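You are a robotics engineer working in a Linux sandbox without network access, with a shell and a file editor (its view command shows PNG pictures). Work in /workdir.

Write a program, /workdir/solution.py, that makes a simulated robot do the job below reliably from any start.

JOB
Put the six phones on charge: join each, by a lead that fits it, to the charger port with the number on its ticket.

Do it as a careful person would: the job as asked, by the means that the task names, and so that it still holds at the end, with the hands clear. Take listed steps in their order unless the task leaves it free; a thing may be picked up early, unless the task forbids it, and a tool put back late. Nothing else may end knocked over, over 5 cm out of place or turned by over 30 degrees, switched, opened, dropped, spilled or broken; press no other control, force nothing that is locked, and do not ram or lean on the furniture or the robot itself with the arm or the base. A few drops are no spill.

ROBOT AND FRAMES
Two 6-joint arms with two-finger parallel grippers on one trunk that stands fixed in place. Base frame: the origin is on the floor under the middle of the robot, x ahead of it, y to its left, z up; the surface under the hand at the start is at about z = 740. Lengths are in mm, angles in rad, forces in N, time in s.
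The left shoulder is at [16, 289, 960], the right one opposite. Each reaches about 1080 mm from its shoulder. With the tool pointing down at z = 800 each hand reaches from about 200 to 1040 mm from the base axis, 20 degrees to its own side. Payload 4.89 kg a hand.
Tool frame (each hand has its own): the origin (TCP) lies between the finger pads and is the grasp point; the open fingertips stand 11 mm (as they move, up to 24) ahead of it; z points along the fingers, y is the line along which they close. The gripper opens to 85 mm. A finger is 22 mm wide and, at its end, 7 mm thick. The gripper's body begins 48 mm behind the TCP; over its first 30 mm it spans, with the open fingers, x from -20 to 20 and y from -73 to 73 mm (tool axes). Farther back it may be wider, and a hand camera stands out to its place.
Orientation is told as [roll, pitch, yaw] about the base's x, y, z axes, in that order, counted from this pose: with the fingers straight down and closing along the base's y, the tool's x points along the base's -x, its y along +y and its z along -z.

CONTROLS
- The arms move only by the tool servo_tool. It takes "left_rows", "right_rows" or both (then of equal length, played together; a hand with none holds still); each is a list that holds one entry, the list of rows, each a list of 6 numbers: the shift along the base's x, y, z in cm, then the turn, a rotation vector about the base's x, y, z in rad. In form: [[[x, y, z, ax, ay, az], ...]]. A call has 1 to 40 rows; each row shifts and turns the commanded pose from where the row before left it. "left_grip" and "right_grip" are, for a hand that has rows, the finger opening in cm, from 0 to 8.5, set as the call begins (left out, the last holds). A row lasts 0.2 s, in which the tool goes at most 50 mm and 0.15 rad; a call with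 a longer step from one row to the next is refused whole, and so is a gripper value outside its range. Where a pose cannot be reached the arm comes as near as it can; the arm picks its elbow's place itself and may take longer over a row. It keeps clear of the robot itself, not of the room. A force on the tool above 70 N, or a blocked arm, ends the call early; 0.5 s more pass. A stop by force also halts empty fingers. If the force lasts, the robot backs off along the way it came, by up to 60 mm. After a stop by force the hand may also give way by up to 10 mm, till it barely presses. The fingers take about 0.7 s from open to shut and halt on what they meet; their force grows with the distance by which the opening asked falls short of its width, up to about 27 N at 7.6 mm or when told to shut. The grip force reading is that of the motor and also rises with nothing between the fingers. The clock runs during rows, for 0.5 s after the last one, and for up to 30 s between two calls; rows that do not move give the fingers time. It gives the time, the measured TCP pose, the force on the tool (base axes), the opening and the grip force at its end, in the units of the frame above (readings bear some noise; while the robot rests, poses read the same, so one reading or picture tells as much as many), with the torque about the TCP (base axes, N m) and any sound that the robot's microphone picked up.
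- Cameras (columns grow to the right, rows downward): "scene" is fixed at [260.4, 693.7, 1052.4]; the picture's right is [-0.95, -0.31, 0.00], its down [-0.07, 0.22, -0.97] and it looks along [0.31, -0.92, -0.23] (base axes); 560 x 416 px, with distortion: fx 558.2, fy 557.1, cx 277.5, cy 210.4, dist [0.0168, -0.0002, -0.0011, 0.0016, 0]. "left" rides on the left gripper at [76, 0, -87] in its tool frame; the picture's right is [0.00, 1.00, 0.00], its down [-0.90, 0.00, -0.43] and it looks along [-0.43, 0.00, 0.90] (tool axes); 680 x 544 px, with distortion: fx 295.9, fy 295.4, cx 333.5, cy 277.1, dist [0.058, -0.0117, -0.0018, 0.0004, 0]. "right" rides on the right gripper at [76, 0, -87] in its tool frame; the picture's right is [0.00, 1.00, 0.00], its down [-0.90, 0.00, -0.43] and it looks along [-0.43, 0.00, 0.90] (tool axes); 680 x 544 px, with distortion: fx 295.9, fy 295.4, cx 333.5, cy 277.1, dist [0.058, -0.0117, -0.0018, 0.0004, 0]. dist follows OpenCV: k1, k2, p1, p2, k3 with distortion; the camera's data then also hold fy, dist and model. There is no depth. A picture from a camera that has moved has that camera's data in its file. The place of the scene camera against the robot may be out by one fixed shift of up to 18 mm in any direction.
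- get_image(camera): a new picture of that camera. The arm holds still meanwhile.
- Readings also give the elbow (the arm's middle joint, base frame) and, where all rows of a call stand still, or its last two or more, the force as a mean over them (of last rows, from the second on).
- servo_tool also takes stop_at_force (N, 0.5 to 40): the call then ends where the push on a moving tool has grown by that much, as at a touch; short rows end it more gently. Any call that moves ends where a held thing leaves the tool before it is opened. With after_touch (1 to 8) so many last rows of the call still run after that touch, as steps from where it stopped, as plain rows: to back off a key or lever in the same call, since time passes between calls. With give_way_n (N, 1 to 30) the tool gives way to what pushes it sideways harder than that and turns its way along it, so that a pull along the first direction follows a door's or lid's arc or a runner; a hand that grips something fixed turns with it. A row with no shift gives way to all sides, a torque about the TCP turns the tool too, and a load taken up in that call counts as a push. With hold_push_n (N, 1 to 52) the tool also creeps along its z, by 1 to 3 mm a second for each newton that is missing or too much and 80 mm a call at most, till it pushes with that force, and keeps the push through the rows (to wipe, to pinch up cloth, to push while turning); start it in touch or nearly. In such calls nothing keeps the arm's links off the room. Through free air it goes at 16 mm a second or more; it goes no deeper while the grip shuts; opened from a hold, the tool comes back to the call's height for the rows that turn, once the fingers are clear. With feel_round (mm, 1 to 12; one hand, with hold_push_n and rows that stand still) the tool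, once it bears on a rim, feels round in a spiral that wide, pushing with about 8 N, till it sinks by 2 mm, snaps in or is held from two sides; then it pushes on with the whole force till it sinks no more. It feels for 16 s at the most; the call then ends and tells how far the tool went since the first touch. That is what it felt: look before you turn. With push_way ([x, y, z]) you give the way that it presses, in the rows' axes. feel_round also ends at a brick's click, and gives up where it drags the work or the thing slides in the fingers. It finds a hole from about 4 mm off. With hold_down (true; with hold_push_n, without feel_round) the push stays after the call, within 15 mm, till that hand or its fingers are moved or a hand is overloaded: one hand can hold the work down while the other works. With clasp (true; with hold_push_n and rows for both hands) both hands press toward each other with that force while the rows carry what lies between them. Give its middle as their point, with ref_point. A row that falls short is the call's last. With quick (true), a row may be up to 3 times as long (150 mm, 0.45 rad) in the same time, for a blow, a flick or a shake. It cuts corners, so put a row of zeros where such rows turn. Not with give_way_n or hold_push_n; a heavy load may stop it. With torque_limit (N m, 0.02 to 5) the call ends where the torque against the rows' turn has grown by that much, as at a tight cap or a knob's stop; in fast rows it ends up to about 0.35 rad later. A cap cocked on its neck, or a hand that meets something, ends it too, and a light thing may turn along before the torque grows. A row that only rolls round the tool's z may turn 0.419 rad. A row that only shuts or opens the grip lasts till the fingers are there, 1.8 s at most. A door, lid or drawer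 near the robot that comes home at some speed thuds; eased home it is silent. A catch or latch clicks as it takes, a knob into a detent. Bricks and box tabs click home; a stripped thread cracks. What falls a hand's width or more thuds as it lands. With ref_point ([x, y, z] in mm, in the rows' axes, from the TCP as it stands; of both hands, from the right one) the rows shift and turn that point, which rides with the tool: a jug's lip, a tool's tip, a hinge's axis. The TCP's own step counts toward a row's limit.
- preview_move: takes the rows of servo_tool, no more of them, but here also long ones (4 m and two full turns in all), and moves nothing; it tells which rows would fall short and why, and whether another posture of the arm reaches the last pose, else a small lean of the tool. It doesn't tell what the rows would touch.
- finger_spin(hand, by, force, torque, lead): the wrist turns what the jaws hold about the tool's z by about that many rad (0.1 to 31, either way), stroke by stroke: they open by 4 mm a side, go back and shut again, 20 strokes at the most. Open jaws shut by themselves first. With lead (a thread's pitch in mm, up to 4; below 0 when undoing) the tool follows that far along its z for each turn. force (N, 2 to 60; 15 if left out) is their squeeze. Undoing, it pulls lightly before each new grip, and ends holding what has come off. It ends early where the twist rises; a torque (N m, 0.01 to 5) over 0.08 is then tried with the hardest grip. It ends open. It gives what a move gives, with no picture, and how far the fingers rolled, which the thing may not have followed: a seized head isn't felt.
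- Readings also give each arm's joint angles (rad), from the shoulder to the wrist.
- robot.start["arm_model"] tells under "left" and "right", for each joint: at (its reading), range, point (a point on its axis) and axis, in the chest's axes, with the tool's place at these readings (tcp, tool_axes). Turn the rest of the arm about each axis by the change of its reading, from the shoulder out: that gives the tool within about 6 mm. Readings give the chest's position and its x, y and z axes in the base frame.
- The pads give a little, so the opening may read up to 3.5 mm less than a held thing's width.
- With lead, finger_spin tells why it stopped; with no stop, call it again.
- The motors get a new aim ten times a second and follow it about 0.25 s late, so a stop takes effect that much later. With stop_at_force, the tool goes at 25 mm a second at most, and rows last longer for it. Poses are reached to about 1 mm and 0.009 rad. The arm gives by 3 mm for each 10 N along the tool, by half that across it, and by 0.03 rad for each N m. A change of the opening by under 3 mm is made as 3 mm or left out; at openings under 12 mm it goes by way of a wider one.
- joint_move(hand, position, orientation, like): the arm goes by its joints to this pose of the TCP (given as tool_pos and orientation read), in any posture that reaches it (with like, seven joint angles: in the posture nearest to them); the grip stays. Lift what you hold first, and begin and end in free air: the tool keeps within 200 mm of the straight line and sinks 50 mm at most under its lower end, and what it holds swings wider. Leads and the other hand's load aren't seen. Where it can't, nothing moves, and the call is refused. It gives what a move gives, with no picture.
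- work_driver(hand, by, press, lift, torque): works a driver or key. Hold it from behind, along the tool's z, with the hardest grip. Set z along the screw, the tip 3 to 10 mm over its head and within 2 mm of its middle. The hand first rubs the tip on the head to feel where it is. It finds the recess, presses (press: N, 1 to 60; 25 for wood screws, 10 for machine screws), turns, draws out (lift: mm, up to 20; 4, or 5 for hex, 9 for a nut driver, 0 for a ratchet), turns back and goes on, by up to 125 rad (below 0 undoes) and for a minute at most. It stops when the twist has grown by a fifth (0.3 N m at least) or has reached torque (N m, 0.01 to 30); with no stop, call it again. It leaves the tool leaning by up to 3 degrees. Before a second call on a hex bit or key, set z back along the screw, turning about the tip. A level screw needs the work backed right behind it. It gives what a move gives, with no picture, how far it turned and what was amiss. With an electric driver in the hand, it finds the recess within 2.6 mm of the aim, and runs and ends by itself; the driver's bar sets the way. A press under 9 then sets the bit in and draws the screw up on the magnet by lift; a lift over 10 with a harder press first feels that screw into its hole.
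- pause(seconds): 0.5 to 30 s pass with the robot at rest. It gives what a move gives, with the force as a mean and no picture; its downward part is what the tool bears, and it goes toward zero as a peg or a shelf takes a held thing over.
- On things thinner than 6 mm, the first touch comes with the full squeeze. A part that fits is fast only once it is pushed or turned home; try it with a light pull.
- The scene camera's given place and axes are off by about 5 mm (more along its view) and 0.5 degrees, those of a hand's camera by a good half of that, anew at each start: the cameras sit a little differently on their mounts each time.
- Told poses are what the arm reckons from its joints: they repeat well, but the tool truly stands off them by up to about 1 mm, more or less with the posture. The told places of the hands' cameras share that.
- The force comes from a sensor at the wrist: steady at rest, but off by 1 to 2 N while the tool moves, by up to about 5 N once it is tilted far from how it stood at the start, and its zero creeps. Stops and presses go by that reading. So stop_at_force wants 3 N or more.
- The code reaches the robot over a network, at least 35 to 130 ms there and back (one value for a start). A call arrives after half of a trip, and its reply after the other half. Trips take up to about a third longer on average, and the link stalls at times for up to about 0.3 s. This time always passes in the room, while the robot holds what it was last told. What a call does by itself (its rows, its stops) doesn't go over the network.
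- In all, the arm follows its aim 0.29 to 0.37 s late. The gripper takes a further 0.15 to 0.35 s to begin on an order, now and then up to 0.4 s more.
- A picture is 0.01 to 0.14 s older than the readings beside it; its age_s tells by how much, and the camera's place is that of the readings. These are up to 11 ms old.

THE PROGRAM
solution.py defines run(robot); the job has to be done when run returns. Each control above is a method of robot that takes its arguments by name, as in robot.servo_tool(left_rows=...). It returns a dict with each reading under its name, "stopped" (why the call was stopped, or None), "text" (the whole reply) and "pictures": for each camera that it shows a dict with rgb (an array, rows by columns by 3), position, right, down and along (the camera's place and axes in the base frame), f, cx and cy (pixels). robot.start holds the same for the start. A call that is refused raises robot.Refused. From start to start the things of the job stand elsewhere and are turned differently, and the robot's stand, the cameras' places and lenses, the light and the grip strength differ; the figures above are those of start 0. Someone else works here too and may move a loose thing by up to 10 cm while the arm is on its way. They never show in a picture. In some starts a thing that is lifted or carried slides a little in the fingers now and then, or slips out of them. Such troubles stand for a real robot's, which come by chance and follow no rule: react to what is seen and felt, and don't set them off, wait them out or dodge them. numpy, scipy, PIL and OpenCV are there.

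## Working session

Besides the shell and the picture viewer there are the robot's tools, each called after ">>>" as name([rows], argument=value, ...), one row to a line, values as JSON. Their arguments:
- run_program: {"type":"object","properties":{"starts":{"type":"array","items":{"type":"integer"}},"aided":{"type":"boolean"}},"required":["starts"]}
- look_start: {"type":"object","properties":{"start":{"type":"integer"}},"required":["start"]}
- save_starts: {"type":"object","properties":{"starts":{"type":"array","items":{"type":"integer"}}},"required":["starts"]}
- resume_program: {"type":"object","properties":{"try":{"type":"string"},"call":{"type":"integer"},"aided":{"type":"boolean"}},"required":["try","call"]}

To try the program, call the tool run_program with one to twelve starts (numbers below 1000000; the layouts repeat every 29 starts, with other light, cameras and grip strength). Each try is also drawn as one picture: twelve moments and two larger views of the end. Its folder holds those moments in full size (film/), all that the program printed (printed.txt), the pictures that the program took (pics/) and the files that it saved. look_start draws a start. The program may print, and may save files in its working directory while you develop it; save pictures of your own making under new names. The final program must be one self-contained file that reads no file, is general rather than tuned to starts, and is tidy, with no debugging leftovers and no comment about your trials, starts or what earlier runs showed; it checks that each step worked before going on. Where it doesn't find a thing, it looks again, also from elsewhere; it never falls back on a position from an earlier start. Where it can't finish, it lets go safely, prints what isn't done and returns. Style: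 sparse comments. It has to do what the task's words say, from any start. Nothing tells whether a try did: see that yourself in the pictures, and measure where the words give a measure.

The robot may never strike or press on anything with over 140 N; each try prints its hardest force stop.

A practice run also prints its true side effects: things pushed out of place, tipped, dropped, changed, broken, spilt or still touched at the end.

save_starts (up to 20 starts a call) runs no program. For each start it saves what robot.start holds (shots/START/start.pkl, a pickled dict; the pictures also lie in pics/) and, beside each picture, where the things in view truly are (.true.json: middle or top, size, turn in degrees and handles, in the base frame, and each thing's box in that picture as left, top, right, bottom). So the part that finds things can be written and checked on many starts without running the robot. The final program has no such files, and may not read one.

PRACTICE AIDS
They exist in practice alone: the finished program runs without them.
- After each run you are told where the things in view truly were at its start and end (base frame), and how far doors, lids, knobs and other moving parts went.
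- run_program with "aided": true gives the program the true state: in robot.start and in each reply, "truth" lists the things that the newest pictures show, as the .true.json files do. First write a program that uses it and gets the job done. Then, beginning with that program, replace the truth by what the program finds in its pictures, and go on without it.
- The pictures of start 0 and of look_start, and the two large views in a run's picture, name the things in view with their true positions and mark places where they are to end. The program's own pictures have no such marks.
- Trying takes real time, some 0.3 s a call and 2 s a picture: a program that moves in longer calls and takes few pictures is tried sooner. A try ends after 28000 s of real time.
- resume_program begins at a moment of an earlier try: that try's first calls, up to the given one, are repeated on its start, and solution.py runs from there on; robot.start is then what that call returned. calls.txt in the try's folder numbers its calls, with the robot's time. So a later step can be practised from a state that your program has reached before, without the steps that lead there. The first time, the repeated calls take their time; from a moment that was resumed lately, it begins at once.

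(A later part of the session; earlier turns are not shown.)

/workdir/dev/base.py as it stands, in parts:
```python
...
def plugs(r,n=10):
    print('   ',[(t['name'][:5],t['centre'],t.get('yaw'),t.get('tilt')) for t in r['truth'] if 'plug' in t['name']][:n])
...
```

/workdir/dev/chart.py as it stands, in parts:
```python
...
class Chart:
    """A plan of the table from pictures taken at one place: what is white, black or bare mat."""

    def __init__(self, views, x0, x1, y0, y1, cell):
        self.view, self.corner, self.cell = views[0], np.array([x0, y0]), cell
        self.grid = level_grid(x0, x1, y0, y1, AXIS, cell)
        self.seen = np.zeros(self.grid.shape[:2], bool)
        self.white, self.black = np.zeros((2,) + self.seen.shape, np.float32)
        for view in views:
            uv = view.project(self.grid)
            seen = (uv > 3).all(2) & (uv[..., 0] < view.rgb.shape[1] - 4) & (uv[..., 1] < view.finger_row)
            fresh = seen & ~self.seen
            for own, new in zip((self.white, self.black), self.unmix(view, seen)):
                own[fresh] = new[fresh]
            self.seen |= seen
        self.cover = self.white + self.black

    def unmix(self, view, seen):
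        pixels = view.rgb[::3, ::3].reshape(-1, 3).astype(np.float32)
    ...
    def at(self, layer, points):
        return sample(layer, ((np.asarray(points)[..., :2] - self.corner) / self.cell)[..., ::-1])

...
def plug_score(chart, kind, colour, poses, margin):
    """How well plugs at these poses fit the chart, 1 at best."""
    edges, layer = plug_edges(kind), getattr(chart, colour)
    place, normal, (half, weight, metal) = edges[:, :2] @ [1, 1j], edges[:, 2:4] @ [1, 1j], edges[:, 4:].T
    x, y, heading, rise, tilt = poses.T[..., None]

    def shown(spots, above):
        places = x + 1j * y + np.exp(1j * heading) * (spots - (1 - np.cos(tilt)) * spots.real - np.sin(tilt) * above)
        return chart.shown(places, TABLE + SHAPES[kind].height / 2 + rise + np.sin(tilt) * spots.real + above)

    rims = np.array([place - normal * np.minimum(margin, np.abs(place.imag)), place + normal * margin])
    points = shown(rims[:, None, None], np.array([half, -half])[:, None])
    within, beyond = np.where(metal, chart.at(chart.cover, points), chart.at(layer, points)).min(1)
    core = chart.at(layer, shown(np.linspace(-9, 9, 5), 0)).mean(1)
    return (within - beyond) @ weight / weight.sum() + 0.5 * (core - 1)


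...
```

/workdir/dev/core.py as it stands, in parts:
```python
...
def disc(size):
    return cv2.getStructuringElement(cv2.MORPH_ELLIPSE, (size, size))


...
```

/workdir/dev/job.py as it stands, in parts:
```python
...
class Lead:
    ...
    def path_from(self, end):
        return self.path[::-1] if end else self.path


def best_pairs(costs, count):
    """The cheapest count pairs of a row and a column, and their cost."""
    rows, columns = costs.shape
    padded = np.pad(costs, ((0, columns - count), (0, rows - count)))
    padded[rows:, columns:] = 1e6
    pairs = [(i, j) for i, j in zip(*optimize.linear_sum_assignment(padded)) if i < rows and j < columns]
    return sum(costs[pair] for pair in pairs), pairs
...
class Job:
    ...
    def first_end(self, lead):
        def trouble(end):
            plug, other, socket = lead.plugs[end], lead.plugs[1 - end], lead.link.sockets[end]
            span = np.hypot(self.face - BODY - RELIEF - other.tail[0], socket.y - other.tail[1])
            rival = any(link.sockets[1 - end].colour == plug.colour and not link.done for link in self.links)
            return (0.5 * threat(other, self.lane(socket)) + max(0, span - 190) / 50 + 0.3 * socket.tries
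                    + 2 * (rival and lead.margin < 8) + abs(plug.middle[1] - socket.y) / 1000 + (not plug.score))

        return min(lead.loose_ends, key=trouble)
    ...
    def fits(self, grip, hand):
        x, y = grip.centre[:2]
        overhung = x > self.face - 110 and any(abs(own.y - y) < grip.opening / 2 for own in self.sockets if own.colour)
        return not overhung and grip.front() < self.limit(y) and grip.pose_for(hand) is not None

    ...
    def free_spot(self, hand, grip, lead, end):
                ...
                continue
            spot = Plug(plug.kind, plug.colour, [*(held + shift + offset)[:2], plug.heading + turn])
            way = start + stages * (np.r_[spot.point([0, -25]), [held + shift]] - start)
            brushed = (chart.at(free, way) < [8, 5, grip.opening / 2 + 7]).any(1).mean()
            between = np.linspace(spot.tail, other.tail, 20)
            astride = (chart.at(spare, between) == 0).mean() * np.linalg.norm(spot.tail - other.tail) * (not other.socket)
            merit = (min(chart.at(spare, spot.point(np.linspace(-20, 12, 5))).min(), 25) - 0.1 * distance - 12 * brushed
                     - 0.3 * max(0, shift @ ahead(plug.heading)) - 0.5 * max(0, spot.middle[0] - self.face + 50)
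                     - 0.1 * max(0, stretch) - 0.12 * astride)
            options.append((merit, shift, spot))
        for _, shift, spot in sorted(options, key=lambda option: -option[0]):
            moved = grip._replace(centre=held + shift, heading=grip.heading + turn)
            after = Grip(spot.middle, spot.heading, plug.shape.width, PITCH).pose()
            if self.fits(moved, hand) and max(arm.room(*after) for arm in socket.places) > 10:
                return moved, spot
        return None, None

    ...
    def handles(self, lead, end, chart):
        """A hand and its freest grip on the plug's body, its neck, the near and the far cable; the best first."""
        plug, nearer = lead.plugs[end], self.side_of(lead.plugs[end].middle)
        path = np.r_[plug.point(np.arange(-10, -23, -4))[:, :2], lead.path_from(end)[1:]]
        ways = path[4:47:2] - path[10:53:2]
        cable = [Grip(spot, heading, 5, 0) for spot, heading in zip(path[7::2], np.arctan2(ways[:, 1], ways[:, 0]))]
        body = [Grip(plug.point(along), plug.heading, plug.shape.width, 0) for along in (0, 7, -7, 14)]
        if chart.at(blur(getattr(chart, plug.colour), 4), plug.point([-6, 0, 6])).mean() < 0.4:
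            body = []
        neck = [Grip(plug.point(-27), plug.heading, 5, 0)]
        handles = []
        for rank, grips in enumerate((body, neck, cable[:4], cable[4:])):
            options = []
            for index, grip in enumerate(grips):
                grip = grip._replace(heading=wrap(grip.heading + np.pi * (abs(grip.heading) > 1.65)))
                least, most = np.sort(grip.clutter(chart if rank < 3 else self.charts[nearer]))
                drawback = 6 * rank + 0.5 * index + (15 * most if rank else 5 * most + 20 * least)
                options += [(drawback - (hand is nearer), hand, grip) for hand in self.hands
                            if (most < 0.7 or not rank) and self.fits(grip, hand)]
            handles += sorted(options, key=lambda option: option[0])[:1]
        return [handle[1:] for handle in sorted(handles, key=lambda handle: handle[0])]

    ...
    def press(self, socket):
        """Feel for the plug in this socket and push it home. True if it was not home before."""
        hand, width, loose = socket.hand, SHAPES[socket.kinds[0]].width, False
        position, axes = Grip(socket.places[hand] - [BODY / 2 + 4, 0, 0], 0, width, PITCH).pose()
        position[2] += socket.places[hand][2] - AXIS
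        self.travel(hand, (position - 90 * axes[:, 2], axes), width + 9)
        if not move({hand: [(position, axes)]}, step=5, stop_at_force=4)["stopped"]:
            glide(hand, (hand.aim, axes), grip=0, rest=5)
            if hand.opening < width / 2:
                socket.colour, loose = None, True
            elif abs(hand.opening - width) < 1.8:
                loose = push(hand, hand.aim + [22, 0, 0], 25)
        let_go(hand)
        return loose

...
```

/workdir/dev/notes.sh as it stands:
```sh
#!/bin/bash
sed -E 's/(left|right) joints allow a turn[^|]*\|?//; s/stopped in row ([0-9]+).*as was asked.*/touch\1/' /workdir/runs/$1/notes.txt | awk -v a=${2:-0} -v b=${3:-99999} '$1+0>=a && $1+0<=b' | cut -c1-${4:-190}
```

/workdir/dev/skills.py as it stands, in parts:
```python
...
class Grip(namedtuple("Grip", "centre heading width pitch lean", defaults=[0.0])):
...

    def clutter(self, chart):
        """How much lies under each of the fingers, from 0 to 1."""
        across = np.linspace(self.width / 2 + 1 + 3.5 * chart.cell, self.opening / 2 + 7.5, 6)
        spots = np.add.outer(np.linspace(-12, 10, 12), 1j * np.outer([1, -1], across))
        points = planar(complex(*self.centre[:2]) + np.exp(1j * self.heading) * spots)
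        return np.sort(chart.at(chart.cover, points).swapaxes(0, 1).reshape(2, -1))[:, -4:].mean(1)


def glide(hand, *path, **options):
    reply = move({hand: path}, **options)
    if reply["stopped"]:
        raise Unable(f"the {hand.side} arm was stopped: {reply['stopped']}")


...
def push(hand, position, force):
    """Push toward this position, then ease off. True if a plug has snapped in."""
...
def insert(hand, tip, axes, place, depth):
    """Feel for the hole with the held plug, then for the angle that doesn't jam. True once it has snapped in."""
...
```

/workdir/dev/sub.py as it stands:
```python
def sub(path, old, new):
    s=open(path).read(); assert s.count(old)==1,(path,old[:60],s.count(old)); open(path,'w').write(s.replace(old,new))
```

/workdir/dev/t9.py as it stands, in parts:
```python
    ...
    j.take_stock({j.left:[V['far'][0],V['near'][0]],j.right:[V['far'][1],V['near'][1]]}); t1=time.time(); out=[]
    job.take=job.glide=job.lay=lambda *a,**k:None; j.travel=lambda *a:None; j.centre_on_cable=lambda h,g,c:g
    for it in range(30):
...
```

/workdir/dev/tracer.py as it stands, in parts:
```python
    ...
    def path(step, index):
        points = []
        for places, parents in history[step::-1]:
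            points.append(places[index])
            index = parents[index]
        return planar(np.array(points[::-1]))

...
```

View /workdir/out/m1.png

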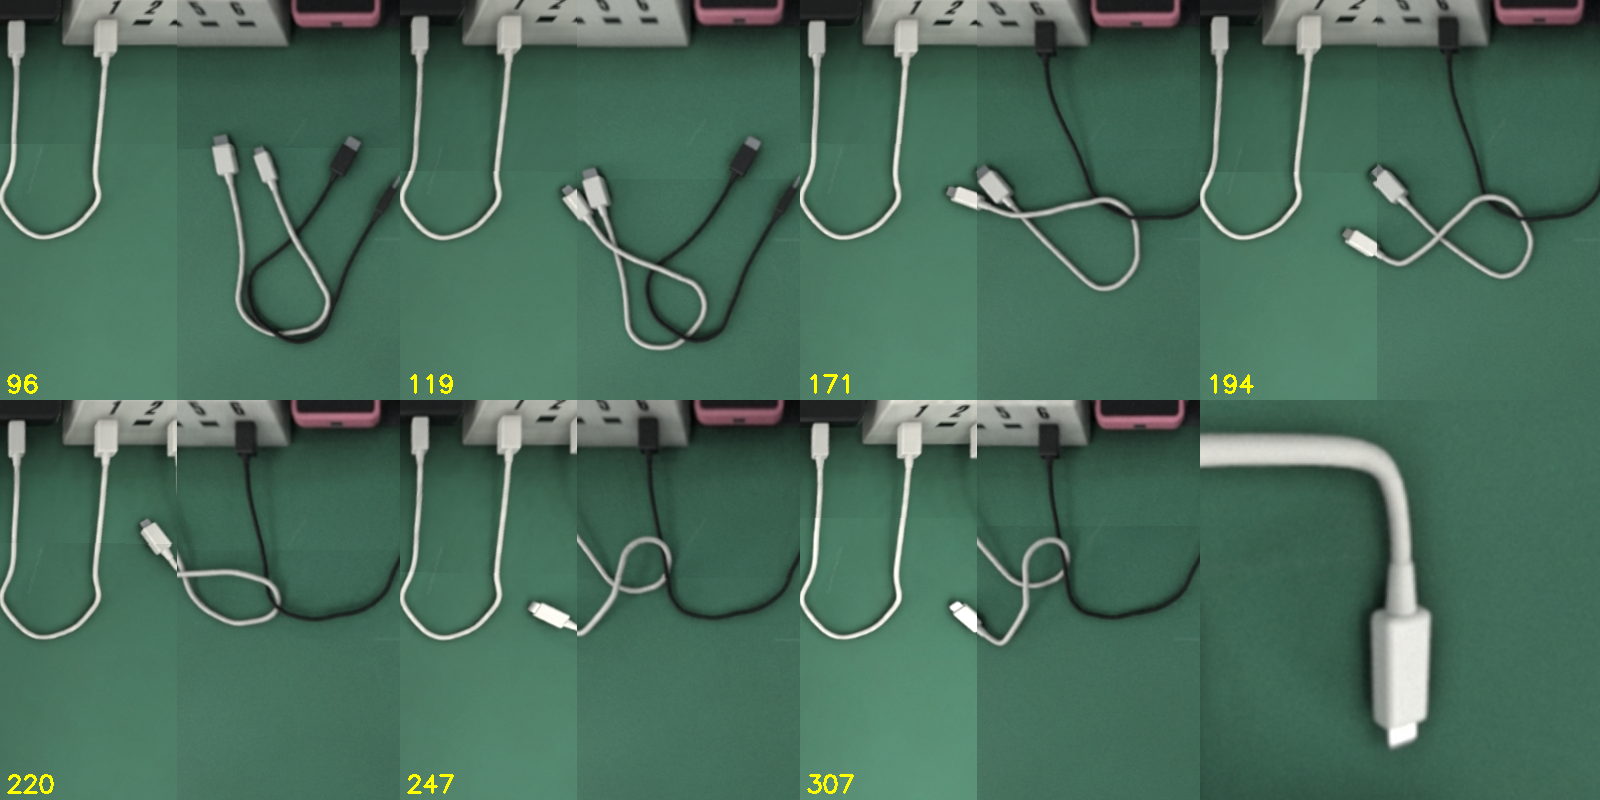

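```bash
cd /workdir/dev; ./notes.sh 032_start164 60 125 200 | grep -v 'link[1-6] .*lead\|spare\|survey' | cut -c1-140; echo; ./notes.sh 032_start164 330 462 200 | grep -v 'link[1-6] .*lead\|spare\|survey\|shift UN\|plug_in UN' | cut -c1-140; echo;  ./notes.sh 032_start167 366 432 200 | grep -v 'link[1-6] .*lead\|spare\|survey\|shift UN\|plug_in UN' | cut -c1-140; echo; ./notes.sh 032_start171 220 233 200 | grep -v 'link[1-6] .*lead\|spare\|survey\|shift UN\|plug_in UN' | cut -c1-140
```

```text
61 lay grip([661.3 110.8] 0d w16 p0.00 l0.0)
61 shift -> <b.wide 661.3,110.8 0d s1.00>
67 clear_away <-  lead5(<w.flat 742.5,-440.5 36d s0.86><w.wide 711.7,-399.1 36d s0.91> m35) 0
73 close <w.flat 742.5,-440.5 36d s0.81> TRUE round [698.0, -312.0, 744.0] 5d t0
73 shift UNABLE no free hold on the lead
73 clear_away UNABLE no free hold on the lead
81 clear_away <-  lead5(<w.flat 742.3,-440.6 36d s0.87><w.wide 711.8,-399.0 36d s0.99> m40) 0
87 close <w.flat 741.0,-439.8 35d s0.84> TRUE round [698.0, -312.0, 744.0] 5d t0
87 shift UNABLE no free hold on the lead
87 clear_away UNABLE no free hold on the lead
95 clear_away <-  lead5(<w.flat 742.2,-440.5 35d s0.89><w.wide 711.4,-399.0 34d s0.91> m30) 0
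101 close <w.flat 741.8,-440.4 36d s0.81> TRUE round [698.0, -312.0, 744.0] 5d t0
101 shift UNABLE no free hold on the lead
101 clear_away UNABLE no free hold on the lead
109 clear_away <-  lead5(<w.flat 742.2,-440.6 36d s0.83><w.wide 711.6,-399.2 35d s0.91> m40) 1
115 close <w.wide 712.2,-398.3 36d s0.84> TRUE round [698.0, -312.0, 744.0] 5d t0
119    . r [ 712.2 -398.6  763.5] F [-0.1  0.6  1.1] w 24.0  touch9
121 take right grip([ 712.2 -398.3] 36d w16 p0.00 l0.0) -> table 739.7 width 15.9

331    . l [756.3 -85.6 795.9] F [-13.4   2.7   3.5] w 15.9  heard: snap
332 insert -> True
340 plug_in <-  lead5(<w.flat 738.8,-438.5 14d s0.92><w.wide 623.7,-351.5 37d s0.97> m40) 0
346 close <w.flat 738.7,-439.1 15d s0.78> TRUE round [767.0, -300.0, 772.0] 0d t0
350    . r [ 738.  -436.2  765.7] F [0.6 0.3 0.5] w 20.4  touch10
352 take right grip([ 738.7 -439.1] 15d w12 p0.00 l0.0) -> table 739.63 width 12.9
355    . r [ 714.5 -374.4  768. ] F [0.8 0.5 1.5] w 12.9  touch4
357 lay grip([ 714.7 -375.1] 0d w12 p0.00 l0.0)
357 shift -> <w.flat 714.7,-375.1 0d s1.00>
363 plug_in <-  lead5(<w.flat 709.3,-372.2 39d s0.92><w.wide 623.7,-350.7 36d s0.95> m40) 0
369 close <w.flat 709.9,-371.8 40d s0.85> TRUE round [767.0, -300.0, 772.0] 0d t0
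371 centre grip([ 679.6 -396.6] 39d w5 p0.00 l0.0) -> grip([ 680.2 -397.4] 45d w5 p0.00 l0.0)
375    . r [ 680.9 -397.   763.8] F [0.2 0.4 0.5] w 12.9  touch9
377 take right grip([ 680.2 -397.4] 45d w5 p0.00 l0.0) -> table 740.0 width 3.3
382 lay grip([ 615.6 -388.6] 7d w5 p0.00 l0.0)
382 shift -> <w.flat 654.4,-383.7 8d s1.00>
388 plug_in <-  lead5(<w.flat 652.7,-378.2 24d s0.98><w.wide 621.7,-349.9 25d s0.97> m40) 0
394 close <w.flat 653.4,-378.0 25d s0.84> TRUE round [767.0, -300.0, 772.0] 0d t0
396 centre grip([ 617.5 -393.9] 27d w5 p0.00 l0.0) -> grip([ 618.  -394.8] 27d w5 p0.00 l0.0)
400    . r [ 618.1 -394.3  763.9] F [0.5 0.4 1.4] w 13.2  touch10
402 take right grip([ 618.  -394.8] 27d w5 p0.00 l0.0) -> table 740.1 width 3.3
407 lay grip([ 569.5 -313.9] 7d w5 p0.00 l0.0)
407 shift -> <w.flat 608.7,-311.1 5d s1.00>
413 plug_in <-  lead5(<w.flat 608.3,-308.7 19d s0.84><w.wide 592.2,-295.0 5d s0.69> m40) 0
419 close <w.flat 608.0,-308.1 20d s0.73> TRUE round [767.0, -300.0, 772.0] 0d t0
423    . r [ 608.7 -308.2  772.5] F [0.7 0.4 0.8] w 20.1  touch3
423 take UNABLE something is in the way of the fingers
431 plug_in <-  lead5(<w.flat 607.9,-308.5 20d s0.86><w.wide 591.4,-294.9 7d s0.86> m40) 0
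437 close <w.flat 608.1,-308.1 20d s0.71> TRUE round [767.0, -300.0, 772.0] 0d t0
440    . r [ 608.4 -307.9  772.7] F [0.8 0.6 0.6] w 20.1  touch11
440 take UNABLE something is in the way of the fingers
448 plug_in <-  lead5(<w.flat 608.1,-308.7 19d s0.90><w.wide 591.9,-295.0 5d s0.87> m40) 1
454 close <w.wide 592.2,-294.9 5d s0.73> TRUE round [767.0, -300.0, 772.0] 0d t0
458    . r [ 592.4 -294.9  771.4] F [1.2 0.8 0.8] w 24.3  touch4
458 take UNABLE something is in the way of the fingers

369 plug_in <-  lead5(<w.flat 805.4,-401.3 21d s0.65><w.wide 813.8,-381.5 13d s0.62> m40) 0
375 close <w.flat 806.2,-401.0 24d s0.55> TRUE round [866.0, -350.0, 772.0] 0d t0
378    . r [ 806.  -401.   773.3] F [0.6 0.1 0.8] w 19.7  touch11
378 take UNABLE something is in the way of the fingers
386 plug_in <-  lead5(<w.flat 805.6,-401.0 20d s0.65><w.wide 813.2,-381.2 14d s0.69> m40) 0
392 close <w.flat 806.0,-401.1 23d s0.53> TRUE round [866.0, -350.0, 772.0] 0d t0
394 centre grip([ 781.2 -411.9] 23d w5 p0.00 l0.0) -> grip([ 781.8 -413.3] 29d w5 p0.00 l0.0)
398    . r [ 781.6 -413.3  764.6] F [0.5 0.7 0.8] w 13.3  touch10
400 take right grip([ 781.8 -413.3] 29d w5 p0.00 l0.0) -> table 740.8 width 5.5
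405 lay grip([ 757.2 -443.9] 2d w5 p0.00 l0.0)
405 shift -> <w.flat 784.2,-443.1 2d s1.00>
411 plug_in <-  lead5(<w.flat 786.4,-444.7 4d s0.75><w.wide 812.2,-381.4 16d s0.79> m40) 0
417 close <w.flat 786.4,-444.1 6d up0.8 t4 s0.64> TRUE round [866.0, -350.0, 772.0] 0d t0
420    . r [ 778.8 -444.7  766.8] F [ 1.3 -0.7  0.9] w 20.3  touch9
422 take right grip([ 786.4 -444.1] 6d w12 p-0.35 l0.0) -> table 740.67 width 12.5
428    . r [ 851.1 -434.8  795.1] F [-1.1 -0.2  1.4] w 12.5  touch11
431    . r [ 857.7 -434.5  796.7] F [-1.  -0.4  1.8] w 12.5  heard: snap | touch15
431 insert -> True

223 plug_in <-  lead6(<b.round 727.8,-277.7 -28d s0.87><b.wide 734.7,-252.3 -34d s0.73> m32) 0
229 close <b.round 726.5,-277.7 -29d s0.61> TRUE round [728.0, -280.0, 744.0] -29d t0
232    . r [ 719.5 -273.9  769.6] F [-0.3 -1.   1.4] w 16.8  touch7
232 take UNABLE something is in the way of the fingers
```

```bash
cd /workdir/dev; cat > /tmp/e4.py <<'EOF'
import sys; sys.path.insert(0,'/workdir/dev')
from sub import sub
sub('job.py','''        return self.path[::-1] if end else self.path
''','''        return self.path[::-1] if end else self.path

    def crossing(self, end, point):
        """How far this end, put at point, would stray toward or over its mate's side, which coils the cable."""
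        mate, sockets = self.plugs[1 - end], self.link.sockets
        forward, left = (point - mate.middle)[:2]
        left -= min(forward, 0) * np.tan(np.clip(mate.heading, -0.7, 0.7))
        return max(0, 30 - left * np.sign(sockets[end].y - sockets[1 - end].y))
''')
sub('job.py','''+ abs(plug.middle[1] - socket.y) / 1000 + (not plug.score))''','''+ abs(plug.middle[1] - socket.y) / 1000 + (not plug.score)
                    + min(lead.crossing(end, socket.place) / 40, 1))''')
sub('job.py','''                     - 0.1 * max(0, stretch) - 0.12 * astride)''','''                     - 0.1 * max(0, stretch) - 0.12 * astride - 0.6 * lead.crossing(end, spot.middle)
                     - 0.02 * min(socket.tries, 7) * abs(spot.middle[1] - socket.y))''')
sub('skills.py','''    def clutter(self, chart):
        """How much lies under each of the fingers, from 0 to 1."""
''','''    def clutter(self, chart, layer="cover"):
        """How much lies under each of the fingers, from 0 to 1."""
''')
sub('skills.py','chart.at(chart.cover, points)','chart.at(getattr(chart, layer), points)')
sub('chart.py','''        self.cover = self.white + self.black
''','''        self.cover = self.white + self.black
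        self.bulk = cv2.morphologyEx(self.cover, cv2.MORPH_OPEN, disc(int(7.5 / cell) | 1))
''')
sub('chart.py','what is white, black or bare mat."""','what is white, black or thicker than a cable."""')
sub('job.py','''                options += [(drawback - (hand is nearer), hand, grip) for hand in self.hands
                            if (most < 0.7 or not rank) and self.fits(grip, hand)]''','''                if (most if rank else max(grip.clutter(chart, "bulk"))) < 0.7:
                    options += [(drawback - (hand is nearer), hand, grip) for hand in self.hands if self.fits(grip, hand)]''')
sub('job.py','''                loose = push(hand, hand.aim + [22, 0, 0], 25)
''','''                loose = push(hand, hand.aim + [22, 0, 0], 25)
                glide(hand, (np.r_[hand.aim[0], position[1:]], axes))
''')
EOF
python /tmp/e4.py; sed -i 's/job.take=job.glide=job.lay=lambda \*a,\*\*k:None;/job.take=job.glide=job.lay=lambda *a,**k:None; j.put_down=lambda *a:None;/' t9.py; timeout 560 python t9.py 2>&1 | tail -32
```

```text
0 1a 1w s5w(-16,-16) 6w 6a 3w 3a 4a 4w s2w(0,-24) 2a 2w 5a 5w 1.2
1 s4a(0,16) s4w(-80,-40) 1a 1w 3w 3a 6a 6w 4w 4a 5a 5w s2w(-40,-48) 2a 2w 1.7
2 s4w(-48,20) s5a(-48,-24) 1a 1w s3a(-96,8) 6w 6a 3a 3w 4a 4w 5a 5w 2a 2w 1.8
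3 s4a(-16,56) s4w(-8,-32) s5w(-49,3) 1a 1w s6w(-16,-24) 3w 3a 6a 6w s2w(-48,16) 4a 4w 2a 2w 5a 5w 3.3
4 s4w(-16,24) s5a(-40,40) 1w 1a 6w 6a 3w 3a 4a 4w 2a 2w s5w(-16,32) 5a 5w 2.4
5 1a 1w s3a(-48,15) s3a(-24,-8) s3a(-144,-88) 6w 6a 3a 3w 4a 4w 2a 2w 5a 5w 2.2
6 s4w(-47,10) s4w(-8,24) s4w(-32,24) s5a(-64,16) s2a(-54,26) 1a 1w 6a 6w 3w 3a 4a 4w 5a 5w s2w(-38,33) 2a 2w 3.9
7 s4w(-42,-26) 1a 1w s6w(-64,-15) 3w 3a 6a 6w 4a 4w 5a 5w s2w(-40,32) 2a 2w 2.4
8 s5a(-64,0) 1w 1a s3a(-56,32) 6w 6a 3w 3a 4a 4w 2a 2w 5a 5w 2.5
9 1a 1w s3a(-88,-112) 6a 6w 3a 3w s4w(-8,-16) 4a 4w 5a 5w 2a 2w 2.2
10 s4w(-16,16) s4w(-24,-8) s4w(-40,-8) 1a 1w 6a 6w 3w 3a 4a 4w 5a 5w 2a 2w 1.9
11 s4w(-104,32) 1a 1w 6w 6a 3w 3a s2w(-15,11) 4a 4w 5a 5w 2a 2w 1.7
12 s6a(-43,-16) s4w(-8,16) s5a(32,16) 1a 1w s6w(-15,-28) 3a 3w 6a 6w 4a 4w 2a 2w s5w(-96,0) 5a 5w 5.5
13 1a 1w 6a 6w 3w 3a 4a 4w 5a 5w s2w(-40,32) 2a 2w 0.9
22 s5a(-104,32) 1a 1w 3a 3w 6a 6w s4w(-8,-16) 4a 4w s2w(-49,-28) 2a 2w s5w(-48,48) 5a 5w 2.7
25 s4a(-8,24) s4w(-8,16) s4w(-88,-112) s5a(8,16) 1a 1w s6w(-32,-24) 3a 3w 6a 6w s2w(-30,7) 4w 4a 2a 2w 5a 5w 3.7
```

```bash
cd /workdir/dev && ls -la && wc -l core.py fixture.py chart.py tracer.py skills.py job.py build.py && cat build.py
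```

```text
total 340
drwxr-xr-x 3 agent agent  4096 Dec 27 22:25 .
drwxr-xr-x 8 agent agent  4096 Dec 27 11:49 ..
drwxr-xr-x 2 agent agent  4096 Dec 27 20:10 __pycache__
-rw-r--r-- 1 agent agent  1569 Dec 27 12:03 base.py
-rw-r--r-- 1 agent agent  1942 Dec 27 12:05 base2.py
-rwxr-xr-x 1 agent agent   121 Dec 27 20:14 brief.sh
-rw-r--r-- 1 agent agent  1026 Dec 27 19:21 build.py
-rw-r--r-- 1 agent agent  1602 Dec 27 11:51 cam.py
-rw-r--r-- 1 agent agent 10194 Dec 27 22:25 chart.py
-rw-r--r-- 1 agent agent  1075 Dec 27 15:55 cl.py
-rw-r--r-- 1 agent agent  1954 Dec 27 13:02 collect.py
-rw-r--r-- 1 agent agent  9327 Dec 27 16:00 core.py
-rw-r--r-- 1 agent agent  1191 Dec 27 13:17 data.py
-rw-r--r-- 1 agent agent   805 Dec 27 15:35 drift.py
-rw-r--r-- 1 agent agent   504 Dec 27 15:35 drift2.py
-rw-r--r-- 1 agent agent   830 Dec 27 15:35 drift3.py
-rw-r--r-- 1 agent agent   685 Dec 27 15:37 exp1.py
-rw-r--r-- 1 agent agent  3412 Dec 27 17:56 exp2.py
-rw-r--r-- 1 agent agent  1285 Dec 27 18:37 exp3.py
-rw-r--r-- 1 agent agent  3774 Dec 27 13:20 fixture.py
-rw-r--r-- 1 agent agent  6692 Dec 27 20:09 harness.py
-rw-r--r-- 1 agent agent  1281 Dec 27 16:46 ins.py
-rw-r--r-- 1 agent agent  1010 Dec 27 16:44 ins2.py
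-rw-r--r-- 1 agent agent 31048 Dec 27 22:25 job.py
-rw-r--r-- 1 agent agent 22779 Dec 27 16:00 job_v1.py
-rw-r--r-- 1 agent agent 28213 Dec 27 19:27 job_v2.py
-rw-r--r-- 1 agent agent   677 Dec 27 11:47 mont.py
-rwxr-xr-x 1 agent agent   222 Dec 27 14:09 notes.sh
-rw-r--r-- 1 agent agent  3226 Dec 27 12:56 pads.py
-rw-r--r-- 1 agent agent  1712 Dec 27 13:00 pads2.py
-rw-r--r-- 1 agent agent   104 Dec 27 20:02 resume.txt
-rw-r--r-- 1 agent agent  2519 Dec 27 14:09 seq.py
-rw-r--r-- 1 agent agent  5894 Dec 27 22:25 skills.py
-rw-r--r-- 1 agent agent  4411 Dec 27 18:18 skills_v1.py
-rw-r--r-- 1 agent agent  5658 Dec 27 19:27 skills_v2.py
-rw-r--r-- 1 agent agent   949 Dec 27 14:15 slide.py
-rw-r--r-- 1 agent agent    69 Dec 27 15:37 stub.py
-rw-r--r-- 1 agent agent    79 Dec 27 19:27 stub_resume.py
-rw-r--r-- 1 agent agent   144 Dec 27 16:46 sub.py
-rw-r--r-- 1 agent agent  1277 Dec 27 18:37 sumry.py
-rw-r--r-- 1 agent agent  1105 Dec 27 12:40 t1.py
-rw-r--r-- 1 agent agent   234 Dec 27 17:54 t10.py
-rw-r--r-- 1 agent agent  1791 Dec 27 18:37 t11.py
-rw-r--r-- 1 agent agent   966 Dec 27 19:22 t12.py
-rw-r--r-- 1 agent agent   487 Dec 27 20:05 t13.py
-rw-r--r-- 1 agent agent  1031 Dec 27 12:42 t2.py
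-rw-r--r-- 1 agent agent   777 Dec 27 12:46 t3.py
-rw-r--r-- 1 agent agent  1155 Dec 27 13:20 t4.py
-rw-r--r-- 1 agent agent  2482 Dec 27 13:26 t5.py
-rw-r--r-- 1 agent agent  1710 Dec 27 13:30 t6.py
-rw-r--r-- 1 agent agent   666 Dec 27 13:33 t7.py
-rw-r--r-- 1 agent agent   901 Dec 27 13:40 t8.py
-rw-r--r-- 1 agent agent  1639 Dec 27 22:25 t9.py
-rw-r--r-- 1 agent agent   687 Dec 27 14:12 tr.py
-rw-r--r-- 1 agent agent  3054 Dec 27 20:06 tracer.py
-rw-r--r-- 1 agent agent   375 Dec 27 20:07 tweak.py
-rw-r--r-- 1 agent agent   576 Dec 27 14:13 v1.py
-rw-r--r-- 1 agent agent   163 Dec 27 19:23 z1.py
-rw-r--r-- 1 agent agent   856 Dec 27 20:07 z2.py
  198 core.py
   68 fixture.py
  197 chart.py
   58 tracer.py
  133 skills.py
  593 job.py
   22 build.py
 1269 total
"""Join the dev modules into one self-contained solution.py."""
import re
HEAD = '''"""Put six phones on charge: read the tickets, trace the leads and plug both ends of each one in."""
from collections import namedtuple
from functools import lru_cache
from itertools import combinations, permutations

import cv2
import numpy as np
from scipy import ndimage, optimize
from scipy.spatial.transform import Rotation
'''
consts, bodies = [], []
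for name in ("core", "fixture", "chart", "tracer", "skills", "job"):
    text = open(f"/workdir/dev/{name}.py").read()
    text = "\n".join(l for l in text.split("\n") if not re.match(r"(from \S+ )?import ", l))
    at = re.search(r"^(class|def|@)", text, re.M).start()
    consts.append(text[:at].strip("\n"))
    bodies.append(text[at:].strip("\n"))
out = HEAD + "\n" + "\n".join(consts) + "\n\n\n" + "\n\n\n".join(bodies) + "\n"
open("/workdir/solution.py", "w").write(out)
print(len(out.split("\n")), "lines; long:", [i + 1 for i, l in enumerate(out.split("\n")) if len(l) > 120])
```

```bash
cd /workdir/dev && cat core.py fixture.py
```

```text
import cv2
import numpy as np
from scipy import ndimage, optimize
from scipy.spatial.transform import Rotation

TABLE = 740.0
OPEN = 85.0
UP = np.array([0.0, 0.0, 1.0])
STILL = [0.0] * 6


class Unable(Exception):
    pass


def attitude(yaw=0.0, pitch=0.0, roll=0.0):
    return Rotation.from_euler("xyz", [roll, pitch, yaw]).as_matrix() @ np.diag([-1.0, 1.0, -1.0])


def sample(image, uv):
    flat = np.asarray(uv, np.float32).reshape(1, -1, 2)
    values = [cv2.remap(image, flat[:, i:i + 32000], None, cv2.INTER_LINEAR, borderMode=cv2.BORDER_REPLICATE)
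              for i in range(0, flat.shape[1], 32000)]
    return np.concatenate(values, 1).reshape(np.shape(uv)[:-1])


def blur(image, sigma):
    return cv2.GaussianBlur(image, (0, 0), sigma)


def disc(size):
    return cv2.getStructuringElement(cv2.MORPH_ELLIPSE, (size, size))


class View:
    """A picture with its camera; fix is the mount's shift and turn in the camera's axes."""

    def __init__(self, picture, fix=np.zeros(6)):
        u, _, v = np.linalg.svd([picture[k] for k in ("right", "down", "along")])
        self.origin = np.asarray(picture["position"], float) + fix[:3] @ u @ v
        self.axes = Rotation.from_rotvec(fix[3:]).as_matrix() @ u @ v
        self.focal = np.array([picture["f"], picture.get("fy", picture["f"])])
        self.centre = np.array([picture["cx"], picture["cy"]])
        self.dist = np.asarray(picture.get("dist", np.zeros(5)), float)
        self.rgb = picture["rgb"]

    def project(self, points):
        q = (np.asarray(points, float) - self.origin) @ self.axes.T
        depth = np.maximum(q[..., 2], 1e-3)
        x, y = q[..., 0] / depth, q[..., 1] / depth
        r = np.minimum(x * x + y * y, 3.0)
        k1, k2, p1, p2, k3 = self.dist
        gain = 1 + r * (k1 + r * (k2 + r * k3))
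        bent = [x * gain + 2 * p1 * x * y + p2 * (r + 2 * x * x), y * gain + p1 * (r + 2 * y * y) + 2 * p2 * x * y]
        return np.stack(bent, -1) * self.focal + self.centre

    def drop(self, points, height):
        """Where the lines of sight through points meet a level plane."""
        rays = np.asarray(points, float) - self.origin
        return self.origin + rays * ((height - self.origin[2]) / rays[..., 2:])

    def warp(self, image, points):
        uv = self.project(points).astype(np.float32)
        return cv2.remap(image, uv[..., 0], uv[..., 1], cv2.INTER_LINEAR)


def calibrate(picture, position, axes, opening):
    """The hand camera's mounting error, from the grey backs of the two open finger pads."""
    spots = []
    for side in (1, -1):
        inner, outer = side * (opening / 2 + 1.27), side * (opening / 2 + 6.5)
        spots += [[11, inner, z, 0, side, 0] for z in np.linspace(-24.5, 5, 16)]
        spots += [[11, outer, z, 0, -side, 0] for z in np.linspace(-24.5, -3, 12)]
        spots += [[11, y, -26.5, 0, 0, 1] for y in np.linspace(inner + 1.5 * side, outer - side, 6)]
    spots = np.array(spots)
    points, inward = position + spots[:, :3] @ axes.T, spots[:, 3:] @ axes.T
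    grey = picture["rgb"].astype(np.float32).mean(2)
    view, soft = View(picture), blur(grey, 1.5)
    steps = [np.arange(-span, span + 0.1, 0.8) for span in (7.2, 7.2, 12.8)]
    shifts = np.stack(np.meshgrid(*steps), -1).reshape(-1, 1, 3)
    bright, dark = (sample(soft, view.project((points + s * inward)[::2] - shifts @ view.axes)) for s in (0.7, -0.7))
    fix = np.r_[shifts[np.sqrt(np.clip(bright - dark, 0, None)).sum(1).argmax(), 0], 0, 0, 0]
    grey = blur(grey, 0.7)
    spread = np.array([2, 2, 4, 0.003, 0.003, 0.003])
    for reach in (4, 2, 2):
        view = View(picture, fix)
        uv = view.project(points)
        normal = (view.project(points + np.cross(inward, axes[:, 0])) - uv)[:, ::-1] * [1, -1]
        normal *= ((view.project(points + inward) - uv) * normal).sum(1, keepdims=True)
        normal /= np.linalg.norm(normal, axis=1, keepdims=True)
        offsets = np.arange(-reach, reach + 0.01, 0.1)
        bright, dark = (sample(grey, uv[:, None] + (offsets[:, None] + s) * normal[:, None]) for s in (0.7, -0.7))
        weight = np.clip(bright - dark - 0.6 * (bright - dark).max(1, keepdims=True), 1e-6, None)
        edge = uv + (weight @ offsets / weight.sum(1))[:, None] * normal

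        def misfit(f):
            return np.r_[((View(picture, f).project(points) - edge) * normal).sum(1) / 0.3, f / spread]

        fix = optimize.least_squares(misfit, fix, loss="soft_l1", x_scale=spread).x
    return fix, np.abs(misfit(fix)[:-6]).mean() * 0.3


class Hand:
    """One arm: its readings, its commanded pose and its camera."""

    def __init__(self, robot, side):
        self.robot, self.side = robot, side
        self.sign = 1 if side == "left" else -1
        self.read(robot.start)
        self.aim, self.aim_axes = self.position, self.axes
        picture = robot.start["pictures"][side]
        self.fix, _ = calibrate(picture, self.position, self.axes, self.opening)
        self.lens = (View(picture, self.fix).origin - self.position) @ self.axes
        self.base = np.add(robot.start["chest position"], robot.start["arm_model"][side]["point"][0])
        self.park = np.array([480.0, 380 * self.sign, 1120]), attitude()
        self.wall = -np.inf

    def read(self, reply):
        self.position = np.array(reply[self.side + "_tool_pos"])
        self.axes = attitude(*reply[self.side + "_orientation"][::-1])
        self.force = np.array(reply[self.side + "_force"])
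        self.opening = reply[self.side + "_gripper_width"]

    def rows(self, path, step):
        rows = []
        for position, axes in path:
            shift = np.asarray(position) - self.aim
            turn = Rotation.from_matrix(axes @ self.aim_axes.T).as_rotvec()
            count = int(np.ceil(max(1, np.linalg.norm(shift) / step, np.linalg.norm(turn) / 0.14)))
            rows += [np.r_[shift / 10, turn] / count] * count
            self.aim, self.aim_axes = np.array(position, float), axes
        return [list(map(float, row)) for row in rows]

    def room(self, position, axes):
        """What the arm has to spare at this pose, in reach and toward the side wall."""
        wrist = position - 242 * axes[:, 2] - self.base
        bearing = np.arctan2(wrist[1], wrist[0]) + self.sign * np.arcsin(134 / max(np.hypot(*wrist[:2]), 134))
        inward = self.sign * np.array([np.sin(bearing), -np.cos(bearing), 0])
        forward = self.sign * np.cross(inward, axes[:, 2])
        forearm_end = wrist - 100 * forward / np.linalg.norm(forward) - 127 * inward
        return min(800 - np.linalg.norm(forearm_end), self.base[1] + forearm_end[1] - self.wall - 80)

    def viewpoint(self, lens, axes):
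        """The tool pose that puts the camera at lens, or as near to it as the arm has room for."""
        position = np.asarray(lens, float) - axes @ self.lens
        for _ in range(40):
            if self.room(position, axes) < 0:
                position[:2] += 0.02 * ([500, 150 * self.sign] - position[:2])
        return position, axes

    def look(self):
        view = View(self.robot.get_image(camera=self.side)["pictures"][self.side], self.fix)
        view.finger_row = view.project(self.position + self.axes @ [11, 0, 27 - self.opening / 6.5])[1] - 4
        return view


def move(paths, step=45.0, grip=None, rest=0, **options):
    """Play the hands' paths, lists of (position, axes), together."""
    rows = {hand: hand.rows(path, step) for hand, path in paths.items()}
    length = max(map(len, rows.values())) + rest
    for first in range(0, length, 40):
        orders = dict(options)
        for hand, own in rows.items():
            orders[hand.side + "_rows"] = [(own + [STILL] * length)[first:min(first + 40, length)]]
            if grip is not None:
                orders[hand.side + "_grip"] = float(grip) / 10
        reply = hand.robot.servo_tool(**orders)
        if reply["stopped"]:
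            break
    for hand in paths:
        hand.read(reply)
        if reply["stopped"] or (not options and np.linalg.norm(hand.force) < 3.5):
            hand.aim, hand.aim_axes = hand.position, hand.axes
    return reply


def level_grid(x0, x1, y0, y1, height, cell=1.0):
    x, y = np.meshgrid(np.arange(x0, x1, cell), np.arange(y0, y1, cell), indexing="ij")
    return np.stack([x, y, np.full_like(x, height)], -1)


def find_charger(view):
    """Front face x and middle y of the one broad white box with dark print on it."""
    grid = level_grid(450, 1150, -500, 400, TABLE + 56, 2.0)
    rgb = view.warp(view.rgb, grid).astype(np.float32)
    low = rgb.min(2)
    pale = (low > 0.72 * rgb.max(2)) & (low > 0.5 * np.percentile(low, 99))
    solid = ndimage.binary_fill_holes(cv2.morphologyEx(pale.astype(np.uint8), cv2.MORPH_CLOSE, disc(3)))
    labels, count = ndimage.label(cv2.morphologyEx(solid.astype(np.uint8), cv2.MORPH_OPEN, np.ones((17, 25))))
    for label in range(1, count + 1):
        blob = labels == label
        points = grid[blob]
        depth, width = np.ptp(points[:, :2], axis=0)
        if 70 < depth < 200 and 160 < width < 280 and (~pale[blob]).mean() > 0.02:
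            rear = points[points[:, 0] > points[:, 0].max() - 60]
            front = view.drop([np.percentile(points[:, 0], 0.5), 0, TABLE + 56], TABLE)[0]
            return front, (rear[:, 1].min() + rear[:, 1].max()) / 2
    return None
from core import *

HOLES = {"wide": (13.6, 5.7), "flat": (9.7, 3.6), "round": (4.7, 4.7)}


def find_digits(view, face, y0, y1, height):
    """Bold dark digits on a pale ground, left to right, as (y, picture of the digit)."""
    grid = level_grid(face - 2, face + 150, y0, y1, height, 0.5)
    rgb = blur(view.warp(view.rgb, grid).astype(np.float32), 0.8)
    low, red = rgb.min(2), rgb[..., 0]
    ground = cv2.morphologyEx(cv2.morphologyEx(low, cv2.MORPH_OPEN, disc(11)), cv2.MORPH_CLOSE, np.ones((1, 57)))
    ink = (1 - red / (ground + 1)) * (ground > 0.4 * np.percentile(ground, 98))
    labels, _ = ndimage.label(cv2.morphologyEx((ink > 0.45).astype(np.uint8), cv2.MORPH_OPEN, disc(3)))
    digits = []
    for label, (rows, cols) in enumerate(ndimage.find_objects(labels), 1):
        tall, wide = rows.stop - rows.start, cols.stop - cols.start
        if 28 < tall < 64 and 0.2 < wide / tall < 0.9 and (low[rows, cols] > 0.75 * ground[rows, cols]).any():
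            middle = (cols.start + cols.stop - 1) / 2, (rows.start + rows.stop - 1) / 2
            patch = cv2.getRectSubPix(blur((labels == label).astype(np.float32), 1.0), (tall, tall), middle)
            patch = cv2.resize(patch, (24, 24), interpolation=cv2.INTER_AREA).ravel()
            patch -= patch.mean()
            digits.append((y0 + middle[0] / 2, patch / np.linalg.norm(patch)))
    return sorted(digits, key=lambda digit: -digit[0])


def outline(kind, grow):
    half = np.array(HOLES[kind]) / 2
    if kind == "round":
        angles = np.linspace(0, 2 * np.pi, 32, endpoint=False)
        return (half[0] + grow) * np.c_[0 * angles, np.cos(angles), np.sin(angles)]
    long_sides = [[0, y, s * (half[1] + grow)] for s in (1, -1) for y in np.linspace(1 - half[0], half[0] - 1, 10)]
    ends = [[0, s * (half[0] + grow), z] for s in (1, -1) for z in np.linspace(0.8 - half[1], half[1] - 0.8, 6)]
    return np.array(long_sides + ends)


def find_socket(views, guess, kinds):
    """Triangulate the dark hole in its pale rim near guess: its place, kind and contrast."""
    views = sorted(views, key=lambda view: abs(view.origin[1] - guess[1]))[:3]
    views = [view for view in views if abs(view.origin[1] - guess[1]) < 110]
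    images = [blur(np.log(view.rgb.mean(2, dtype=np.float32) + 10), 0.4) for view in views]
    across = np.arange(-16, 16.1, 0.4)
    plane = np.stack(np.meshgrid([0], across, across, indexing="ij"), -1)[0] + guess
    found = []
    for kind in kinds:
        rim, hole = outline(kind, 0.45), outline(kind, -0.45)
        kernel = np.zeros((41, 41), np.float32)
        for ring, weight in ((outline(kind, 0.4), 1), (outline(kind, -0.8), -1)):
            np.add.at(kernel, tuple(np.rint(ring[:, 1:] / 0.4 + 20).astype(int).T), weight)
        peaks = []
        for depth in np.arange(-24, 6, 0.5):
            points = plane + [depth, 0, 0]
            response = cv2.matchTemplate(sum(v.warp(i, points) for v, i in zip(views, images)), kernel, cv2.TM_CCORR)
            row, col = np.unravel_index(response.argmax(), response.shape)
            peaks.append((response.max(), points[row + 20, col + 20]))

        def contrast(p):
            return np.mean([sample(i, v.project(p + rim)) - sample(i, v.project(p + hole))
                            for v, i in zip(views, images)])

        place = climb(contrast, max(peaks, key=lambda peak: peak[0])[1], [0.3] * 3)
        found.append((place, kind, contrast(place)))
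    return max(found, key=lambda item: item[2])


def climb(score, start, steps):
    simplex = start + np.r_[np.zeros((1, len(start))), np.diag(steps)]
    options = {"initial_simplex": simplex, "xatol": 0.01, "fatol": 1e-3, "maxfev": 250}
    return optimize.minimize(lambda p: -score(p), start, method="Nelder-Mead", options=options).x
```

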